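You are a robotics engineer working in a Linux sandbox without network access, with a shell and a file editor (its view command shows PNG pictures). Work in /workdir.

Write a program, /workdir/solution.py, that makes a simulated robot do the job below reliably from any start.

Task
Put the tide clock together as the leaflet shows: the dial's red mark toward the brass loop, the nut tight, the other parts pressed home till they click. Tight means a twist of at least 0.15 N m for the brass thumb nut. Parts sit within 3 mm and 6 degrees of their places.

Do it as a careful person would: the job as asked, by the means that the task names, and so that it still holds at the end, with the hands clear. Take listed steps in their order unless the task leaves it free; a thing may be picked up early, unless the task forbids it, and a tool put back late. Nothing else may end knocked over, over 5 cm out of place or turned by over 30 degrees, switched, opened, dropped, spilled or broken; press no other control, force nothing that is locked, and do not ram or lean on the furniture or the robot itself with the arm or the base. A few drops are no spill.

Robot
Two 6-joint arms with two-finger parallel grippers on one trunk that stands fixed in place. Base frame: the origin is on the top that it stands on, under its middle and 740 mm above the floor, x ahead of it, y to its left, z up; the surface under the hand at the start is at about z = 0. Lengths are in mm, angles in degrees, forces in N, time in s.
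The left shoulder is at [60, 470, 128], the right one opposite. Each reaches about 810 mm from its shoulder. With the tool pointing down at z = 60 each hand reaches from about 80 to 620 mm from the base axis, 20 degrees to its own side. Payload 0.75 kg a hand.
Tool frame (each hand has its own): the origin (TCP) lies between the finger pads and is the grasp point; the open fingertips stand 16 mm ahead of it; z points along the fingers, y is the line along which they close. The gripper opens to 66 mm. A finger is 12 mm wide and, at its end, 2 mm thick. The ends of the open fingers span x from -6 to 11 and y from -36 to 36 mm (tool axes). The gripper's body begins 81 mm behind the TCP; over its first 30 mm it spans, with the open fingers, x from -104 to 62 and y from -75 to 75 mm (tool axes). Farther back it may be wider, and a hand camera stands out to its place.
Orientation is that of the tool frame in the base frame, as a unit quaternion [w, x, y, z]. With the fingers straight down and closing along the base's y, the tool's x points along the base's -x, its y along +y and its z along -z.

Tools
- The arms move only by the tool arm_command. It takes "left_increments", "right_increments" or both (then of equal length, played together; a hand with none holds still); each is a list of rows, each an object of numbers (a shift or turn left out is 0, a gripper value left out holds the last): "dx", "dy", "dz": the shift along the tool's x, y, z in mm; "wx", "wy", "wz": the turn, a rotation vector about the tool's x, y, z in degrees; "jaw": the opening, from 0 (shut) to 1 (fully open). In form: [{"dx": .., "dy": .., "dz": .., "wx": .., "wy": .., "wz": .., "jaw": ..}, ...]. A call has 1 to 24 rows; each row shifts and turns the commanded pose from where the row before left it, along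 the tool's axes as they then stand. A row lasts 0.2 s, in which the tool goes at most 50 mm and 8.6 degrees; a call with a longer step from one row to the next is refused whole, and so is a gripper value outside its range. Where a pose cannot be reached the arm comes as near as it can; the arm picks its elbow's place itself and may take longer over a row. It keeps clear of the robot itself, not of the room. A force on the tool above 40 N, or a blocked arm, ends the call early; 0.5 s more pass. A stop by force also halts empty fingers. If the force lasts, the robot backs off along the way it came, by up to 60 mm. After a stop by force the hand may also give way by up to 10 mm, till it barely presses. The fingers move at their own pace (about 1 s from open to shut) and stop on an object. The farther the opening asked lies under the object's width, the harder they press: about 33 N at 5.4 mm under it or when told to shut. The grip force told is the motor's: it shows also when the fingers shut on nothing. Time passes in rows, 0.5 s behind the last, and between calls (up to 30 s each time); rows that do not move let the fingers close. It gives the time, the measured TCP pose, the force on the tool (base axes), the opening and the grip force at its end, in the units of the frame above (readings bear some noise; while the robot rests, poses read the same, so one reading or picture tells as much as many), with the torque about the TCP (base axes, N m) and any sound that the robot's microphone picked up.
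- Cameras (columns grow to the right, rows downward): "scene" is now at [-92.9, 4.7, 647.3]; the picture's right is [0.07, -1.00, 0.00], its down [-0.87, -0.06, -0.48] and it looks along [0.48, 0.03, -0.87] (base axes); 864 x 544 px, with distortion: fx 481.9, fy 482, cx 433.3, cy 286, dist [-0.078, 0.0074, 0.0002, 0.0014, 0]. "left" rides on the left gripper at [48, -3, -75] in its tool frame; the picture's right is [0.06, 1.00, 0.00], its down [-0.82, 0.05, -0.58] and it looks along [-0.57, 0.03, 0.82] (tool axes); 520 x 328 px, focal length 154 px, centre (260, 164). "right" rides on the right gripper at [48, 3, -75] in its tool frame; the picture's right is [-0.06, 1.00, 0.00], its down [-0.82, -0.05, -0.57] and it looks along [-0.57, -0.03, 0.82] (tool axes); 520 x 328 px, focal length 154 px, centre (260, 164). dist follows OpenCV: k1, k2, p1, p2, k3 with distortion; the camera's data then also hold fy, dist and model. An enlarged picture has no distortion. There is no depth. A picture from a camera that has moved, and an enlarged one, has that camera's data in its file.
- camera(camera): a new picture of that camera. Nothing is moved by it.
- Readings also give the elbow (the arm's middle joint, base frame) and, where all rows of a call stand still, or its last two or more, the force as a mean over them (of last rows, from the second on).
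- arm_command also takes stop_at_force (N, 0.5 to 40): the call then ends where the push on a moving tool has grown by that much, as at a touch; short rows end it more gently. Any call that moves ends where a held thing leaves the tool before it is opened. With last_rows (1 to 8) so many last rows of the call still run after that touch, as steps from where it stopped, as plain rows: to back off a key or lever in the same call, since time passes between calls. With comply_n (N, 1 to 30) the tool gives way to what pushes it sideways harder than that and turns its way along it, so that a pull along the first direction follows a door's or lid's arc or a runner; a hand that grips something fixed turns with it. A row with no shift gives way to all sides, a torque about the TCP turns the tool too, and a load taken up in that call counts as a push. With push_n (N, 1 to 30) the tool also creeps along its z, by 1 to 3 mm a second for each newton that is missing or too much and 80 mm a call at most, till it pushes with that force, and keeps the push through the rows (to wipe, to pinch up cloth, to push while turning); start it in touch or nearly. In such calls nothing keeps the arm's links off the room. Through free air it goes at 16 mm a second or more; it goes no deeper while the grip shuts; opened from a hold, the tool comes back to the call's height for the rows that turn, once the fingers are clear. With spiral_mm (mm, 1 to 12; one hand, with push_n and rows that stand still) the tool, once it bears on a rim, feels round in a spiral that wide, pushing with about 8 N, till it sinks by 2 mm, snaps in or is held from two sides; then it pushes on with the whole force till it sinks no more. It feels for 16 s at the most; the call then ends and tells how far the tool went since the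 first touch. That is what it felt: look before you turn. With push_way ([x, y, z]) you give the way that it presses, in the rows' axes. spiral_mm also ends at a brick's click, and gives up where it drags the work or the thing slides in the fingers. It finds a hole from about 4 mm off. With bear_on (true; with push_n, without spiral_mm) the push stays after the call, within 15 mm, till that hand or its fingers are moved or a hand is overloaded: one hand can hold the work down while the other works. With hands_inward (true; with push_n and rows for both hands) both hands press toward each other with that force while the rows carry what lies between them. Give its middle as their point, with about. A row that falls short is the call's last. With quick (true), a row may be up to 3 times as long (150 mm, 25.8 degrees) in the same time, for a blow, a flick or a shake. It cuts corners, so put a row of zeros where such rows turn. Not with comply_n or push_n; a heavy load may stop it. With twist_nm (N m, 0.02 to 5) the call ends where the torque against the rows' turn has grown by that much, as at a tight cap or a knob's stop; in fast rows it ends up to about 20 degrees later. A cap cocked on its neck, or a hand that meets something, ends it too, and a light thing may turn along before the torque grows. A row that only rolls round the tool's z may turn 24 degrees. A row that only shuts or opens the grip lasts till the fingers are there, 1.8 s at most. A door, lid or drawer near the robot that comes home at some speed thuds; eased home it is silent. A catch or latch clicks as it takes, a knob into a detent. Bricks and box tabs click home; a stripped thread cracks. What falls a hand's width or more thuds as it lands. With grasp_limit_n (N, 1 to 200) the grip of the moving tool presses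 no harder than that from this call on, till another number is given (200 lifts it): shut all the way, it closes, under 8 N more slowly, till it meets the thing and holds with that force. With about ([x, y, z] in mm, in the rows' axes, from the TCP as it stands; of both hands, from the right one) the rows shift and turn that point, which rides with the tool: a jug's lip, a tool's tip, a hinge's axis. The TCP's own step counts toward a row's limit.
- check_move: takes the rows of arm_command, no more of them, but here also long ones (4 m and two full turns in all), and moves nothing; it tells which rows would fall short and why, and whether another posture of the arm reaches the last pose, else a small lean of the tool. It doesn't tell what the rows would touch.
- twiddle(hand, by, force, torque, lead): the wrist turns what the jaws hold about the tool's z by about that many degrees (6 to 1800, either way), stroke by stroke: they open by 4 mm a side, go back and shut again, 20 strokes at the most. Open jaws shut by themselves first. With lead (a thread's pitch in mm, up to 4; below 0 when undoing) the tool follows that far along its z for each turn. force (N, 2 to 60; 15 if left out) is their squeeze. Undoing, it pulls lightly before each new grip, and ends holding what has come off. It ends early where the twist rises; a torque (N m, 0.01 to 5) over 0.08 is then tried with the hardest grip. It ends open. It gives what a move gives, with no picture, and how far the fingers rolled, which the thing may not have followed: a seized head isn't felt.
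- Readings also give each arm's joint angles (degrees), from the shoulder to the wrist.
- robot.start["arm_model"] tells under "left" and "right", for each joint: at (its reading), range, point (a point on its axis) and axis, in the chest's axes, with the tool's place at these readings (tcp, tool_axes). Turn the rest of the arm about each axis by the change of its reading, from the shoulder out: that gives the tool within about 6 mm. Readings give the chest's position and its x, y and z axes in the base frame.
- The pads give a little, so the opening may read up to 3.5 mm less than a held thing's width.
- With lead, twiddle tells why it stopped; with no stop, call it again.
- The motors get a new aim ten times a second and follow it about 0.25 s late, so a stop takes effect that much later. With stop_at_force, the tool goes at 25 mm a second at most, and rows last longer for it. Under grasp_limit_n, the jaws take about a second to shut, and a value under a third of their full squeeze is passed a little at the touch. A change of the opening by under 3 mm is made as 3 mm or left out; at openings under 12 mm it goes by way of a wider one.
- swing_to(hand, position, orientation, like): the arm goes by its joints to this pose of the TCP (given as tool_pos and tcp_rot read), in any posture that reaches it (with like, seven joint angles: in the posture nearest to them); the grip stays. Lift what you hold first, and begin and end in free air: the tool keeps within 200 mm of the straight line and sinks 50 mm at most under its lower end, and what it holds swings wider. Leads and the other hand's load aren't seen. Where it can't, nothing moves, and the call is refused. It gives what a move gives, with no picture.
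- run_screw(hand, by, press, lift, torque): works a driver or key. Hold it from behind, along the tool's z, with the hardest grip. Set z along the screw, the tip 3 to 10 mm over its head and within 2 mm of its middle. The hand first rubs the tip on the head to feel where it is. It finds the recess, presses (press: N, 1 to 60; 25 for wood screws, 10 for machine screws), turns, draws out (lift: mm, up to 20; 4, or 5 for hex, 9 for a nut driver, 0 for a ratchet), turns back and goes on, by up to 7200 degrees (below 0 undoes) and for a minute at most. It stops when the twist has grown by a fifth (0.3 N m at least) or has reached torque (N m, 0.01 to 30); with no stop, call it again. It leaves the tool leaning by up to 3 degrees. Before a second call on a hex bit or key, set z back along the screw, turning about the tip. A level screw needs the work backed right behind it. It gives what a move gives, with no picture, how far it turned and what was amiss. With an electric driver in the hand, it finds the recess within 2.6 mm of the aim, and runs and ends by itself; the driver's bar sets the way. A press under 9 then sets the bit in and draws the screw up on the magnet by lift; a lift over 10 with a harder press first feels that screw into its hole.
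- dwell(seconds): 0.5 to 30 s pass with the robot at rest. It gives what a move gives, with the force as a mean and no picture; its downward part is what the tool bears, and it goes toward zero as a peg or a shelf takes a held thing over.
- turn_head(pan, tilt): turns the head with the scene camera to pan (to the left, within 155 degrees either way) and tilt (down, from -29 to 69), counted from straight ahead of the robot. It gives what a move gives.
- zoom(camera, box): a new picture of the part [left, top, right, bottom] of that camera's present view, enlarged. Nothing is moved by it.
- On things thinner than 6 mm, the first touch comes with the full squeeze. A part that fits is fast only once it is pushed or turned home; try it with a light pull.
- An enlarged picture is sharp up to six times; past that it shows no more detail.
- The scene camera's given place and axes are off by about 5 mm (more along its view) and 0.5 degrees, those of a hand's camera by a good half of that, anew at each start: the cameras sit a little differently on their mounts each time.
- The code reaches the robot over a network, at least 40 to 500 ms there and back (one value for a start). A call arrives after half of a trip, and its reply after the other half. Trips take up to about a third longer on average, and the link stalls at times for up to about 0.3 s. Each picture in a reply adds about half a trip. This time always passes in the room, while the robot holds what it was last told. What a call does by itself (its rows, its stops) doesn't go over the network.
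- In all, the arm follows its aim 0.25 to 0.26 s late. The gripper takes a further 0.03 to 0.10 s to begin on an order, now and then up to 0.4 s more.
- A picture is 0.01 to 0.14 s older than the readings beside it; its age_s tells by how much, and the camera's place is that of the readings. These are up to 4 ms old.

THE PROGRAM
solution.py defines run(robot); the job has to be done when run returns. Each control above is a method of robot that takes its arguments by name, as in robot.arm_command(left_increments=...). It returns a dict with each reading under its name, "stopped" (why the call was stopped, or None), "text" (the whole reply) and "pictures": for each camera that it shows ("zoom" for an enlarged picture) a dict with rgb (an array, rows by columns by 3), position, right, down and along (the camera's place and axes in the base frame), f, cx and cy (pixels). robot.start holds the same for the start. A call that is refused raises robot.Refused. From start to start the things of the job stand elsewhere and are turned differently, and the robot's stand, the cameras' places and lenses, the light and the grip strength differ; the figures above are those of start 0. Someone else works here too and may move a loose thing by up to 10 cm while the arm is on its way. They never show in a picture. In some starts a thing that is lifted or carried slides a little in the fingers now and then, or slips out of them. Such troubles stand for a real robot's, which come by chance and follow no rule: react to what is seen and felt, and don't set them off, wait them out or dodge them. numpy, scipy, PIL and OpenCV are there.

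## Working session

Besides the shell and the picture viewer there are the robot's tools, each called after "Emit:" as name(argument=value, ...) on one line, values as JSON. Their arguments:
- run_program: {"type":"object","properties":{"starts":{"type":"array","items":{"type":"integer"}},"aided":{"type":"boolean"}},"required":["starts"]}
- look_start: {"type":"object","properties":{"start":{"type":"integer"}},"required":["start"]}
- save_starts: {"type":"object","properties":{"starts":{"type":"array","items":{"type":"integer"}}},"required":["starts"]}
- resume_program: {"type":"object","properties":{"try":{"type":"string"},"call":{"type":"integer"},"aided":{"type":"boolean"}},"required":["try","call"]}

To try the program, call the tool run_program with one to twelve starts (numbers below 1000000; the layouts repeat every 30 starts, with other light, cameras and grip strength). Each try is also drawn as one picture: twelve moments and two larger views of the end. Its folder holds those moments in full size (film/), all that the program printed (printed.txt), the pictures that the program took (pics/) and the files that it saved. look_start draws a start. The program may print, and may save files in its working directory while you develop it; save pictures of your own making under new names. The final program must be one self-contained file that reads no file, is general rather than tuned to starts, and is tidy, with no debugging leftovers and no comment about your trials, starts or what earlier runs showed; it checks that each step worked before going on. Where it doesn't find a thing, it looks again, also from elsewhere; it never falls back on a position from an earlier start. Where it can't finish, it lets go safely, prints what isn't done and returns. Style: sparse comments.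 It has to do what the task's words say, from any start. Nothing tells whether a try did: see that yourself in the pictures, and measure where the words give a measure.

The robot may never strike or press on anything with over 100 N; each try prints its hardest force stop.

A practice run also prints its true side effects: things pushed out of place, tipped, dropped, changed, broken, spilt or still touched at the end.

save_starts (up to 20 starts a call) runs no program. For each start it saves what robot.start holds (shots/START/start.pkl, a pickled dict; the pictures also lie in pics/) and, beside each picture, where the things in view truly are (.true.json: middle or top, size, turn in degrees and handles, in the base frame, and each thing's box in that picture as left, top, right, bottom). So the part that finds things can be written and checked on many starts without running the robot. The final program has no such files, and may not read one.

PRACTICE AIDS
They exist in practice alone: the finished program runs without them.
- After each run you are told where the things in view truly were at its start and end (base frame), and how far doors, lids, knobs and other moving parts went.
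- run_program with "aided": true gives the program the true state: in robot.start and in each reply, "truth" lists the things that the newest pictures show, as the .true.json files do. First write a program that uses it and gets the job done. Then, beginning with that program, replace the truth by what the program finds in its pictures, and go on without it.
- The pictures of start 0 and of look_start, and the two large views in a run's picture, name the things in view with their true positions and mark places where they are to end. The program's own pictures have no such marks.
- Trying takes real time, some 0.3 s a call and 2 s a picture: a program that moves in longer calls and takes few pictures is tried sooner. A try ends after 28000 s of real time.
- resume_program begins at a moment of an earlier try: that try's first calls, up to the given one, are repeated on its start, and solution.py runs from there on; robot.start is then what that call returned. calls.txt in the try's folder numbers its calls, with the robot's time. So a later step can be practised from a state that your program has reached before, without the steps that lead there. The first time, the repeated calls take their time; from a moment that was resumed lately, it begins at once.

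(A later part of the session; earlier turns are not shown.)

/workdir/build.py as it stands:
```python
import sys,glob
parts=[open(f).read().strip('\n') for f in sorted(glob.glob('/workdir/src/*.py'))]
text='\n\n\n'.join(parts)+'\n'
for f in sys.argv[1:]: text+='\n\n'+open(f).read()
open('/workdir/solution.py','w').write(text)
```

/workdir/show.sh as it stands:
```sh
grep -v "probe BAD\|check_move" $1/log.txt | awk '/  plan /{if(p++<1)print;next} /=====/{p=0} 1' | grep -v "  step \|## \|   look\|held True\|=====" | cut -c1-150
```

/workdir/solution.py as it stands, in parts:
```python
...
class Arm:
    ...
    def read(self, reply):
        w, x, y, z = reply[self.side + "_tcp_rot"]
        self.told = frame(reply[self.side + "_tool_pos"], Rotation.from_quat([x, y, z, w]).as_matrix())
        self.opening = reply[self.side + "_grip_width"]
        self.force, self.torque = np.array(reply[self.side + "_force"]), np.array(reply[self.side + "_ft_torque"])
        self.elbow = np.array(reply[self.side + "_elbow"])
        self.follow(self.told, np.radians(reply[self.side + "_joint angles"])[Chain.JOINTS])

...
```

Emit:
resume_program(try="048_start240", call=132)

```text
start 240: the program ran to its end; ended at 316 s after 119 calls; force stops 0; side effects: none; picture: runs/052_start240/film.png
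truly, at the start (base frame, mm): tide clock case middle [371.0, 64.0, 21.0], turned -87.0 degrees; tide dial middle [378.0, 294.0, 6.0], turned -119.0 degrees; clock cell middle [201.0, 32.0, 7.0], turned 15.0 degrees; clock movement middle [200.0, 293.0, 23.0], turned 37.0 degrees; brass thumb nut middle [216.0, 166.0, 4.0], turned -1.0 degrees; red clock hand middle [118.0, -179.0, 6.0], turned -65.0 degrees; blue clock rim middle [376.0, -156.0, 9.0], turned -80.0 degrees; cell cradle middle [205.0, -65.0, 7.0], turned -90.0 degrees; leaflet middle [589.0, 70.0, 133.0], turned -90.0 degrees; white sleeve middle [310.0, -340.0, 11.0], turned -90.0 degrees; green hopper middle [405.0, -325.0, 25.0], turned -90.0 degrees; grounds tray middle [210.0, -359.0, 19.0], turned -180.0 degrees; cone burr middle [320.0, -420.0, 13.0], turned -90.0 degrees; ring burr middle [410.0, -420.0, 10.0], turned -90.0 degrees
truly, at the end (base frame, mm): tide clock case middle [371.0, 64.0, 21.0], turned -87.0 degrees; tide dial middle [378.0, 294.0, 6.0], turned -119.0 degrees; clock cell middle [406.0, 66.0, 20.0], turned -86.0 degrees; clock movement middle [356.0, 63.0, 35.0], turned 93.0 degrees; brass thumb nut middle [216.0, 166.0, 4.0], turned -1.0 degrees; red clock hand middle [118.0, -179.0, 6.0], turned -65.0 degrees; blue clock rim middle [376.0, -156.0, 9.0], turned -80.0 degrees; grounds tray middle [210.0, -359.0, 19.0], turned -180.0 degrees; white sleeve middle [310.0, -340.0, 11.0], turned -90.0 degrees; cone burr middle [320.0, -420.0, 13.0], turned -90.0 degrees; green hopper middle [405.0, -325.0, 25.0], turned -90.0 degrees; cell cradle middle [205.0, -65.0, 7.0], turned -90.0 degrees; ring burr middle [410.0, -420.0, 10.0], turned -90.0 degrees; table mill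 box middle [370.0, -540.0, 95.0], turned -90.0 degrees
undone ['dial', 'nut', 'hand', 'rim']
```

```bash
cd /workdir && sh show.sh runs/052_start240; grep -n "CHECKPOINT cell\|^cell" runs/045_start167/log.txt | head -5
```

```text
CHECKPOINT movement3 call 133
    plan movement [260. 184.] -> [142.   6.] cost 2.5 left lean 36 48 twists [-74, 122] span 319
    grasp movement 52.8 [-0.5 -0.2 0.2 | 1.3 0.9 -0.0]
CHECKPOINT movement4 call 183
    plan movement [141.  23.] -> [353.  63.] cost 0.5 left lean 3 0 twists [-78, 31] span 518
    grasp movement 52.8 [-1.3 1.1 0.5 | 1.0 0.5 0.0]
    >> 240 arm_command heard: snap
CHECKPOINT movement5 call 247
  DONE movement miss [0.95 0.02 0.01 0.25] call 251 t 315 real 229
stop
Not done: dial, nut, hand, rim
  FINAL cell True [0.07 0.01 0.02 0.58]
  FINAL movement True [0.95 0.02 0.01 0.25]
  FINAL dial False [231.7  -28.84   0.01 -32.02]
  FINAL nut False [172.88 -41.12   0.02   0.  ]
  FINAL hand False [357.81 -50.27   0.01  21.72]
  FINAL rim False [220.27 -36.04   0.02   0.  ]
  FINAL calls 251 t 315 real 229
25:CHECKPOINT cell1 call 20
52:cell: INJECTED drop at [308. -49.  79.]
54:CHECKPOINT cell2 call 53
85:cell: the fingers don't get round the cell
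87:CHECKPOINT cell3 call 80
```

```bash
cd /workdir && ls && cp -r src old/src_v10 && wc -l src/*.py && ls runs | tail -20
```

```text
build.py
dbg.py
dev.py
devmore.py
devshapes.py
dim.pkl
dv.py
e1.py
e2.py
e3.py
e4.py
e5.py
ed.py
fits0.pkl
fits1.pkl
fits2.pkl
h9.py
held.pkl
inj.py
kin.py
lib0.py
mont.py
obs9.pkl
off.py
old
pics
plot.py
rep.py
runs
s.sh
s2.sh
shots
show.sh
solution.py
src
st.py
st2.py
st3.py
st4.py
st5.py
st6.py
st7.py
start0
t1.py
t10.py
t2.py
t3.py
t4.py
t5.py
t6.py
t7.py
t9.py
tune.py
v
x.py
   81 src/a_geom.py
  103 src/b_shape.py
  127 src/c_parts.py
  163 src/d_view.py
   69 src/d_wmap.py
   83 src/e_belief.py
  276 src/f_arm.py
  212 src/g_eye.py
  266 src/h_bench.py
  532 src/i_job.py
 1912 total
047_start193
047_start196
047_start197
047_start198
047_start199
047_start211
047_start215
047_start219
048_start240
048_start242
048_start243
048_start244
048_start247
048_start252
048_start254
048_start255
049_start243
050_start243
051_start255
052_start240
```

```bash
cd /workdir && cat src/i_job.py
```

```text
# ---------------------------------------------------------------- planning

Plan = namedtuple("Plan", "cost arm grip target")
NO_PLAN = Plan(np.inf, None, None, None)


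class Planner(Bench):
    """Chooses arms, grips and places to put things down."""
    BODY = [(x, y, -81) for x in (-104, -21, 62) for y in (-75, 0, 75)]
    MAST, RIGHTING = (-20, 0), 84
    room = None

    def effort(self, arm, T, twist=0.0):
        """How awkward a pose is: twisted, stretched, or with the gripper's body close to something."""
        body = apply(T, self.BODY)
        q = arm.joints(T) if body[:, 2].min() > 34 else None
        if q is None:
            return np.inf
        roll = arm.sense * np.degrees(q[5])
        crowd = [max(room - np.linalg.norm(body[:, :2] - xy, axis=1).min(), 0) / 10
                 for xy, room in ((arm.shoulder[:2, 3], 90), (self.MAST, 60))]
        for part in self.parts if body[:, 2].min() < 90 else ():
            over = np.linalg.norm(body[:, :2] - part.T[:2, 3], axis=1) < part.radius + 20
            if part.known and part.parent is not arm and over.any():
                crowd.append(max(part.points()[:, 2].max() + 32 - body[over, 2].min(), 0) / 4)
        stretch = max(arm.span(T) - 560, 0) / 20
        return ((roll - twist) / 120) ** 2 + (roll / 160) ** 8 + stretch ** 2 + np.square(crowd).sum()

    def squeeze(self, arm, T):
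        """How little room the robot's own body leaves the gripper at T."""
        way = min((np.r_[xy - p[:2], 0] for xy in (arm.shoulder[:2, 3], self.MAST)
                   for p in apply(T, [(0, 0, 0), (0, 0, -200)])), key=np.linalg.norm)
        if np.linalg.norm(way) > 220:
            return 0.0
        costs = (cost for room, cost in ((10, 0), (4, 6), (0, 20)) if arm.clears(frame(room * unit(way)) @ T))
        return next(costs, np.inf)

    def snag(self, part, T, width, gap):
        """How deep the fingers would be in other parts, opened by gap beyond width with the tool at T."""
        profile = [(1, 15)] + [(gap / 2 + 10 - z * 7 / 15, z) for z in np.linspace(-15, 15, 5)]
        fingers = apply(T, [(x, side * (width / 2 + y), z) for side in SIDES for x in (-3, 9) for y, z in profile])
        return max((self.ground(fingers, part) - fingers[:, 2]).max(), 0)

    def failures(self, part, T):
        """The cost of going at a part with the fingers turned as in tries that have failed."""
        return sum(4 * (failed[:3, 1] @ T[:3, 1]) ** 8 for failed in part.failed_at(part.T[:2, 3]))

    def cramp(self, part, T):
        """How little room the open fingers have round a part with the tool at T, as seen and as felt."""
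        cost = 2 * self.snag(part, T, part.width, part.gap) + self.failures(part, T)
        if T[2, 3] < 25:
            tips = apply(T, [(0, side * (part.width / 2 + 14), 10) for side in SIDES])
            cost += (np.maximum(16 - self.room[tuple(self.table.cells(tips).T)], 0) ** 2).sum() / 16
        return cost

    def swing(self, G, start, target):
        """The cost of turning a part that is held off its middle."""
        return (np.hypot(*G[:2, 3]) * wrap(yaw_of(target) - yaw_of(start)) / 4000) ** 2

    def plan(self, part, start, targets, clear):
        """The best way to take a part from start to one of the targets, coming in at the height clear over it."""
        best = NO_PLAN
        for arm in self.arms:
            known = {}
            for cost, G in part.grips():
                cost += self.effort(arm, raised(start @ G, 25)) + self.cramp(part, start @ G)
                if cost >= best.cost or arm.joints(start @ G) is None:
                    continue
                cost += self.squeeze(arm, start @ G)
                for target in targets:
                    goal = raised(target, clear) @ G
                    key = tuple(np.round(goal, 2).flat)
                    if key not in known:
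                        known[key] = self.effort(arm, goal, part.twist)
                    total = cost + known[key] + self.swing(G, start, target)
                    if total < best.cost:
                        plan = Plan(total + self.squeeze(arm, target @ G), arm, G, target)
                        best = min(best, plan, key=lambda plan: plan.cost)
        return best

    def plan_to_seat(self, part, start):
        return self.plan(part, start, [self.seat(part) @ turn for turn in part.turns()], part.gates[0] + 6)

    def spots(self, part, righting=0):
        """Free places on the table, those that suit both arms first, each with the part's possible poses."""
        xy, spots = self.table.xy, []
        room = np.min([self.room * (np.abs(xy[..., 0] - 250) < 110)]
                      + [np.linalg.norm(xy - other.T[:2, 3], axis=-1) - other.radius
                         for other in self.parts if other is not part and other.known and not other.parent], axis=0)
        far = np.max([np.linalg.norm(xy - arm.shoulder[:2, 3], axis=-1) for arm in self.arms], axis=0)
        far[room < min(part.radius + 18, room.max())] = np.inf
        while len(spots) < 6 and np.isfinite(far.min()):
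            at = xy[np.unravel_index(np.argmin(far), far.shape)]
            spots.append([frame((*at, 0), yaw=yaw) @ part.stance(righting) for yaw in range(0, 360, 20)])
            far[np.linalg.norm(xy - at, axis=-1) < 50] = np.inf
        return spots

    def plan_relay(self, part, limit):
        """A first leg after which the part gets to its seat at a cost under limit, or is righted; else None."""
        best = None
        for targets in self.spots(part, 0 if self.in_case(part) else self.RIGHTING):
            first = self.plan(part, part.T, targets, 20)
            if first.cost < limit:
                total = first.cost + (0 if part.fallen else self.plan_to_seat(part, first.target).cost)
                if total < limit:
                    best, limit = first, total
            if limit < 5:
                break
        return best

    def sweeps(self, part):
        """The ways to push a part off the case's wall: a cost, the arm, and the tool's first and last pose."""
        out = (apply(part.T, part.middle) - self.case.T[:3, 3]) * (1, 1, 0)
        start, r = self.case.T[:3, 3] * (1, 1, 0) + out + 3 * unit(out), np.linalg.norm(out)
        P = part.points() - start
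        for angle, facing in product(np.radians([-90, -75, -60, -45, 45, 60, 75, 90]), SIDES):
            way = rot(Z * angle) @ unit(out)
            aside = np.cross(way, Z) * np.sign(angle)
            back = np.max(P[:, 2] / 2 - P @ way, where=np.abs(P @ aside) < 14, initial=0) + 8
            length = np.sqrt((135 + part.width / 2) ** 2 - (r * np.sin(angle)) ** 2) - r * np.cos(angle)
            path = start + 3 * Z + np.linspace(-back, length + 10 - back, 8)[:, None] * way
            poses = [pointing(p, bearing(-facing * aside), 20 * facing) for p in path]
            room = self.room[tuple(self.table.cells(start + length * way))]
            loop = np.linalg.norm((path - apply(self.case.T, LOOP))[:, :2], axis=1).min()
            cost = max(self.snag(part, T, 0, 0) for T in poses) + max(25 - room, 0) + max(45 - loop, 0)
            cost += length / 20 + np.ptp(P @ aside) / 5 + 2 * way[0] + self.failures(part, poses[0])
            for arm in self.arms:
                yield cost + self.effort(arm, poses[0]) + self.effort(arm, poses[-1]), arm, poses[0], poses[-1]


# ---------------------------------------------------------------- handling

class Handler(Planner):
    """Picks parts up, carries them and sets them down."""
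    WAIT = {"left": (230, 400, 115), "right": (200, -280, 115)}
    SLIPS = (sigmas(z=4), sigmas(x=4), sigmas(rx=5), sigmas(ry=8), sigmas(rz=7), sigmas(3, 0, 3, 3, 6, 5))

    def grasp(self, arm, part, T):
        """Shuts the fingers on a part at the tool pose T."""
        if not arm.settle(T, within=0.6) and np.linalg.norm(offset(T, arm.T)[:3]) > 2.5:
            raise Trouble(f"the fingers don't get round the {part.name}")
        arm.jaws(0)
        if abs(arm.opening - part.width + 1) > 3.5:
            arm.jaws(part.width + part.gap)
            raise Trouble(f"the fingers missed the {part.name}")
        local = inv(arm.T) @ part.T
        if part is not self.rim:
            local[1, 3] = 0
        droop = frame(PINCH, rot(X * np.radians(part.droop) * np.sign(local[1, 3]))) @ frame(-PINCH)
        part.put(droop @ local, sigmas(0.4, 0.4, 0.2), arm)
        part.shake(1.5 * part.wobble, PINCH)
        part.handled = True

    def regard(self, arm, part):
        """Finds how a held part lies in the fingers now; says False if it can't be made out."""
        if arm.opening < part.width - 6:
            raise Trouble(f"the {part.name} has slipped out")
        part.shake(part.wobble, PINCH)
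        eyes = [self.scene] * (part is self.rim) + [arm.eye]
        return any([self.look(eye, part, slips=self.SLIPS) for eye in eyes])

    def take_turn(self, arm):
        self.park(*[other for other in self.arms if other is not arm])
        if not arm.gauged:
            self.gauge(arm)

    def sweep(self, part):
        """Pushes a part that lies against the case to where the fingers get round it."""
        _, arm, first, last = min(self.sweeps(part), key=lambda sweep: sweep[0])
        part.fumbles.append(frame(part.T[:3, 3], first[:3, :3]))
        self.take_turn(arm)
        self.fly(arm, raised(first, 70))
        self.find(arm.eye, part)
        arm.jaws(0)
        arm.go(raised(first, 18), 10)
        part.known, part.handled = False, True
        if self.lower(arm, first, floor=0.0) < 4:
            arm.go(last, 5)

    def pick(self, arm, part, G):
        self.take_turn(arm)
        part.fumbles.append(part.T @ G)
        self.fly(arm, part.aloft(part.T) @ G)
        for height, pace in ((24, 25), (13 if part.parent else 5, 10)):
            if not self.find(arm.eye, part):
                part.known = part.handled and self.survey(arm.eye, self.chart(arm.eye), part)
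                raise Trouble(f"the {part.name} isn't where it was")
            if height == 24:
                arm.jaws(part.width + (part.gap if part.parent else 16))
            arm.go(raised(part.T @ G, height), pace)
        if part.parent:
            arm.settle(raised(part.T @ G, 13), within=0.8)
            if self.lower(arm, part.T @ G, floor=0.0) > 8:
                raise Trouble(f"something keeps the fingers from the {part.name}")
        else:
            arm.step(raised(part.T @ G, 2))
        lift = part.gates[0] + 4 if part.parent else 25
        self.grasp(arm, part, part.T @ G)
        part.fumbles.clear()
        arm.go(arm.within_reach(raised(arm.T, lift)), 10)
        if not (self.regard(arm, part) or part.fallen):
            raise Trouble(f"the {part.name} can't be made out in the fingers")

    def carry(self, arm, part, target):
        """Takes a held part to a height over target, keeping away from what stands behind the case."""
        self.fly(arm, part.aloft(part.T) @ inv(part.local))
        beyond = part.T[0, 3] - self.case.T[0, 3]
        if beyond > 20:
            self.fly(arm, frame(-X * beyond) @ arm.T)
        self.fly(arm, part.aloft(target) @ inv(part.local))

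    def lower(self, arm, goal, tip=np.eye(4), floor=-2.0):
        """Steps tip down over goal until it meets something or is at floor; gives its height."""
        stuck, clicks, heights = 0, self.link.clicks, [offset(arm.T @ tip, goal)[2]]
        while stuck < 2 and heights[-1] > floor + 0.8 and self.link.clicks == clicks and len(heights) < 40:
            arm.step(raised(goal, max(min(heights) - 2.5, floor)), tip)
            heights.append(offset(arm.T @ tip, goal)[2])
            stuck = stuck + 1 if arm.force[2] > 3.5 and heights[-2] - heights[-1] < 0.5 else 0
        return heights[-1]

    def set_down(self, arm, part, target):
        self.carry(arm, part, target)
        clear = 7 if self.regard(arm, part) else 15
        arm.go(raised(target, clear) @ inv(part.local), 15)
        self.lower(arm, target, part.local, 6 - clear)
        T, part.handled = part.T, tilt_of(target) > 5
        arm.jaws(part.width + part.gap)
        self.lay(part, T, 2, 2)
        part.known = not part.handled
        arm.go(arm.within_reach(raised(arm.T, 20)), 8)
        if part is self.nut:
            # The dial is loose until the nut holds it, so it is checked again.
            self.dial.fast = False
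            self.dial.shake(spread(0.1, 0, 0, 5))

    def sight(self, arm):
        """Finds the case from over it."""
        self.case.shake(spread(0.3, 0, 0, 0.3))
        if self.held(arm) is self.dial:
            return self.find(self.scene, self.case, self.dial)
        return self.find_case(arm.eye) or self.find_case(self.scene)

    def review(self, arm, part):
        if not (self.sight(arm) and self.regard(arm, part)):
            raise Trouble(f"the case or the {part.name} can't be made out")

    def approach(self, arm, part):
        """Brings a held part over the case, wherever that is by now; gives the turn in which it will go on."""
        for _ in range(3):
            targets = [self.seat(part) @ turn for turn in part.turns()]
            costs = [self.effort(arm, raised(T, part.gates[0] + 2) @ inv(part.local), part.twist)
                     + self.swing(part.local, part.T, T) for T in targets]
            if not np.isfinite(min(costs)):
                break
            self.carry(arm, part, targets[np.argmin(costs)])
            if self.sight(arm):
                return part.turns()[np.argmin(costs)]
            self.fly(arm, arm.hover(self.WAIT[arm.side], arm.twist))
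            self.locate(self.case)
        raise Trouble(f"the {part.name} can't be brought over the case as it is held")

    def insert(self, arm, part):
        """Sets a held part on its seat, feeling round a little if it catches."""
        turn, gates = self.approach(arm, part), part.gates
        self.regard(arm, part)
        arm.go(arm.within_reach(raised(self.seat(part) @ turn, gates[0] + 5) @ inv(part.local)), 20)
        for k in range(8):
            self.review(arm, part)
            aside = 0.45 * k ** 0.5 * (k > 1) * np.array([np.cos(2.4 * k), np.sin(2.4 * k), 0])
            goal = frame(aside) @ self.seat(part) @ turn
            for gate, floor in zip(gates, gates[1:] + (-2,)):
                arm.settle(raised(goal, gate), part.local)
                height = self.lower(arm, goal, part.local, floor)
                if height > max(floor, part.rest) + part.slack and not self.link.clicks:
                    break
            else:
                return
            gates = (height + 2.5,) + tuple(gate for gate in part.gates if gate < height - 2)
            arm.glide(np.zeros(6))
            arm.step(raised(part.T, 2.5), part.local)
        raise Trouble(f"the {part.name} doesn't go onto its seat")

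    def align(self, arm, part):
        """Turns a part on the spindle until it points to the loop."""
        for _ in range(4):
            self.review(arm, part)
            yaw = self.miss(part).yaw
            if abs(yaw) < 1.5:
                break
            arm.step(nudged(part.T, sigmas(rz=-yaw)), part.local)

    def mount(self, part, height, doubt):
        """Takes a part to lie in the case at a height over its seat."""
        T = inv(self.case.T) @ part.T
        local = frame((*T[:2, 3], part.seat[2] + height), yaw=bearing(T[:3, 0]))
        part.put(local, spread(0.8, doubt, doubt, 1.5 if part.period else 0.01), self.case)

    def release(self, arm, part):
        """Lets go of a part on its seat."""
        height = np.clip(self.miss(part).height, 0, part.rest)
        self.mount(part, *((0, 0.15) if self.link.clicks or not part.rest else (height, 1)))
        arm.glide(np.zeros(6))
        arm.jaws(part.width + part.gap)
        self.case.shake(spread(1.2, 0, 0, 1))

    def withdraw(self, arm, part):
        """Lifts the empty hand off the case and looks at the part that it has left there."""
        arm.go(arm.within_reach(raised(arm.T, 15)), 5)
        self.rise(arm, 100)
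        arm.jaws(arm.JAW)
        if self.find_case(arm.eye) and not self.find(arm.eye, part):
            part.known = self.link.clicks > 0 or part in (self.case, self.nut)

    def recover(self):
        """Frees the hands after a step that went wrong."""
        for arm in self.arms:
            part = self.held(arm)
            if part and (self.link.clicks or self.placed(part)):
                self.release(arm, part)
                self.withdraw(arm, part)
            elif part and arm.opening < part.width - 6:
                part.put(part.T, spread(1, 1, 1, 1))
                part.known = False
                arm.jaws(part.width + part.gap)
            elif part:
                arm.go(arm.within_reach(raised(arm.T, max(part.carry - part.T[2, 3], 0))), 8)
                G = inv(part.local)
                targets = sorted((target for spot in self.spots(part) for target in spot),
                                 key=lambda T: self.swing(part.local, part.T, T) + self.effort(arm, raised(T, 20) @ G))
                self.set_down(arm, part, next((T for T in targets if not self.squeeze(arm, T @ G)), targets[0]))


# ---------------------------------------------------------------- the job

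class Job(Handler):
    WOUND = 160.0
    idle = (0.05,)

    def push(self, arms, loads, depth):
        """Bears down harder and harder until something clicks or the hands have sunk by depth."""
        starts = [arm.T for arm in arms]
        for load, (arm, start) in product(loads, zip(arms, starts)):
            sunk = start[2, 3] - arm.T[2, 3]
            if self.link.clicks or sunk > depth:
                break
            arm.step(raised(start, -sunk - 0.7), load=load)

    def press(self, part):
        """Presses a placed part home with the fingertips; the rim needs a hand on either side."""
        top = part.T[:3, 3] + Z * part.top
        if part is self.rim:
            ways = [unit((arm.shoulder[:3, 3] - top) * (1, 1, 0)) for arm in self.arms]
            way = unit(ways[0] - ways[1])
            hands = [(arm, pointing(top + 75 * out, bearing(-out), 28))
                     for arm, out in ((self.right, -way), (self.left, way))]
        else:
            hands = [min(((arm, pointing(top, yaw_of(self.case.T) + yaw, lean)) for arm in self.arms
                          for yaw in range(0, 360, 90) for lean in part.leans),
                         key=lambda hand: self.effort(hand[0], raised(hand[1], 30)) + (180 - tilt_of(hand[1])) / 10)]
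        arms = [arm for arm, _ in hands]
        for arm in arms:
            if not arm.gauged:
                self.gauge(arm)
                self.park(arm)
        for arm, T in hands:
            self.fly(arm, raised(T, 45))
            if not (self.sight(arm) and self.find(arm.eye, part)):
                raise Trouble(f"the {part.name} isn't where it was")
            T[:3, 3] += part.T[:3, 3] + Z * part.top - top
            arm.jaws(26 if part is self.movement else 0)
            arm.go(raised(T, 9), 10)
            arm.settle(raised(T, 3.5), within=0.7)
        for height, (arm, T) in product((1.5, 0, -1), hands):
            arm.step(raised(T, height))
        self.push(arms, np.arange(5, 22, 3) if part is self.rim else np.arange(6, 31, 4), part.rest + 3)
        self.mount(part, *((0, 0.15) if self.link.clicks else (part.rest / 2, 1 + part.rest / 2)))
        for arm in arms:
            arm.glide(np.zeros(6))
        for arm in arms:
            arm.go(arm.within_reach(raised(arm.T, 20)), 8)
        self.park(*arms[:-1])
        self.withdraw(arms[-1], part)

    def take_nut(self, arm):
        """Winds the open hand back, notes the torque of the bare wrist, and grips the nut on the spindle."""
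        arm.roll(-self.WOUND - 10 - arm.twist)
        for _ in range(2):
            arm.roll(4)
            self.idle += (arm.roll_torque,)
        if not (self.sight(arm) and self.find(arm.eye, self.nut)):
            raise Trouble("the nut isn't where it was")
        self.grasp(arm, self.nut, arm.hover(self.nut.T[:3, 3] + Z * (TIP[2] - 4), arm.twist) @ frame(-0.7 * X))

    def stroke(self, arm, height):
        """Turns the held nut, in small steps near the dial, and bears on it so that the case stands still."""
        arm.glide(np.zeros(6), load=12)
        top, twists = arm.T[2, 3], [0.0] * 8
        arm.roll(np.clip((height - 0.6) / self.nut.pitch * 360, 0, self.WOUND - arm.twist))
        while arm.twist < self.WOUND - 5 and top - arm.T[2, 3] < 3 and not self.nut.fast:
            arm.roll(4 if max(twists[-2:]) > 0.09 else 10)
            twists.append(arm.roll_torque - np.mean(self.idle))
            self.nut.fast = any(np.mean(twists[-n:]) > tight for n, tight in ((1, 0.3), (2, 0.21), (8, 0.17)))

    def screw(self, arm):
        """Runs the held nut down until it is tight."""
        nut = self.nut
        for _ in range(20):
            height, start = min(self.miss(nut).height, nut.rest), arm.twist
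            nut.threaded |= height > nut.rest / 2
            if not nut.threaded:
                nut.turn_over()
                raise Trouble("the nut slides over the thread, so it is upside down")
            if np.hypot(*nut.local[:2, 3]) < 2.2 and tilt_of(arm.T) > 176:
                self.stroke(arm, height)
            height = 0 if nut.fast else max(height - (arm.twist - start) / 360 * nut.pitch, 0)
            self.release(arm, nut)
            nut.put(inv(self.case.T) @ raised(self.seat(nut), height), spread(0.3, 0.3, 0.2, 0.01), self.case)
            self.dial.shake(spread(0.1, 0, 0, 1))
            if nut.fast or tilt_of(arm.T) < 174:
                return self.withdraw(arm, self.case)
            self.take_nut(arm)
        raise Failure("the nut doesn't get tight")

    def fasten_nut(self):
        """Takes hold of a nut that is on the spindle already, and screws it down."""
        over = self.nut.T[:3, 3] + Z * 45
        arm = min(self.arms, key=lambda arm: self.effort(arm, arm.hover(over)))
        if not arm.gauged:
            self.gauge(arm)
        self.fly(arm, arm.hover(over + Z * 8, -self.WOUND))
        if not (self.sight(arm) and self.find(arm.eye, self.nut)):
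            raise Trouble("the nut isn't where it was")
        arm.jaws(self.nut.width + self.nut.gap)
        arm.go(arm.hover(self.nut.T[:3, 3] + Z * (TIP[2] + 2), -self.WOUND), 10)
        self.take_nut(arm)
        self.screw(arm)

    def bring(self, part):
        """Takes a part to its seat, or sets it down so that it can be taken there."""
        self.room = self.table.room(part.points())
        direct = not (part.fallen or part is self.nut and self.in_case(part))
        plan = self.plan_to_seat(part, part.T) if direct else NO_PLAN
        relay = self.plan_relay(part, plan.cost - 6) if plan.cost > 9 else None
        if not (relay or plan.arm):
            part.fumbles.append(part.T)
            raise Trouble(f"the {part.name} is out of reach")
        _, arm, G, target = relay or plan
        if self.beside_case(part) and self.cramp(part, part.T @ G) > 5 and len(part.fumbles) % 4 < 3:
            return self.sweep(part)
        self.pick(arm, part, G)
        if relay:
            return self.set_down(arm, part, target)
        self.insert(arm, part)
        if part is self.nut:
            part.threaded = False
            return self.screw(arm)
        if isinstance(part, Pointer) and not self.link.clicks:
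            self.align(arm, part)
        if part.clicks and part is not self.rim:
            self.push([arm], (5, 10, 14, 18, 21), max(self.miss(part).height, 1) + 2)
        self.release(arm, part)
        self.withdraw(arm, part)

    def advance(self, part):
        """Looks at how things stand and does the next thing toward making the part fast in its place."""
        self.recover()
        self.park(*self.arms)
        self.turn_head(self.pan)
        part.known &= len(part.fumbles) % 3 < 2
        if not part.known:
            self.locate(part)
        self.locate(self.case)
        if not part.parent or part is self.dial:
            self.locate(part)
        ready = part.parent is self.case and self.placed(part)
        if self.link.clicks if part.clicks else ready and part is self.dial:
            part.fast = True
        elif not ready or part.presses == 2:
            part.presses = 0
            self.bring(part)
        elif part is self.nut:
            self.fasten_nut()
        else:
            part.presses += 1
            self.press(part)

    def prepare(self):
        self.park(*self.arms)
        for arm in self.arms:
            arm.eye.find_fingers()
        self.turn_head(self.PANS[0])
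        for part in (self.case, self.dial, self.rim, self.movement, self.cell, self.hand, self.nut):
            self.survey(self.scene, self.table, part)

    def assemble(self):
        while not self.rim.fast:
            part = next(part for part in self.parts[1:] if not part.fast)
            part.tries += 1
            if part.tries > 24:
                raise Failure(f"the {part.name} could not be fitted")
            try:
                self.advance(part)
            except (Trouble, ValueError, cv2.error) as trouble:
                print(f"{part.name}: {trouble}")
            if part.fast:
                self.link.clicks = 0
            if self.dial.fast:
                self.case.close()

    def leave(self):
        """Frees and parks the hands, and tells how the job stands."""
        for _ in range(3):
            try:
                self.recover()
                self.park(*self.arms)
                break
            except Trouble as trouble:
                print(trouble)
        undone = [part.name for part in self.parts[1:] if not (part.fast and self.placed(part))]
        print("Not done: " + ", ".join(undone) if undone else "The clock is together.")


def run(robot):
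    job = Job(robot)
    try:
        job.prepare()
        job.assemble()
    except (Trouble, Failure) as trouble:
        print(trouble)
    job.leave()
```

```bash
cd /workdir && python3 build.py dbg.py && awk 'length>120' src/*.py | wc -l && python3 -c "import ast;ast.parse(open('solution.py').read())"
```

```text
0
```

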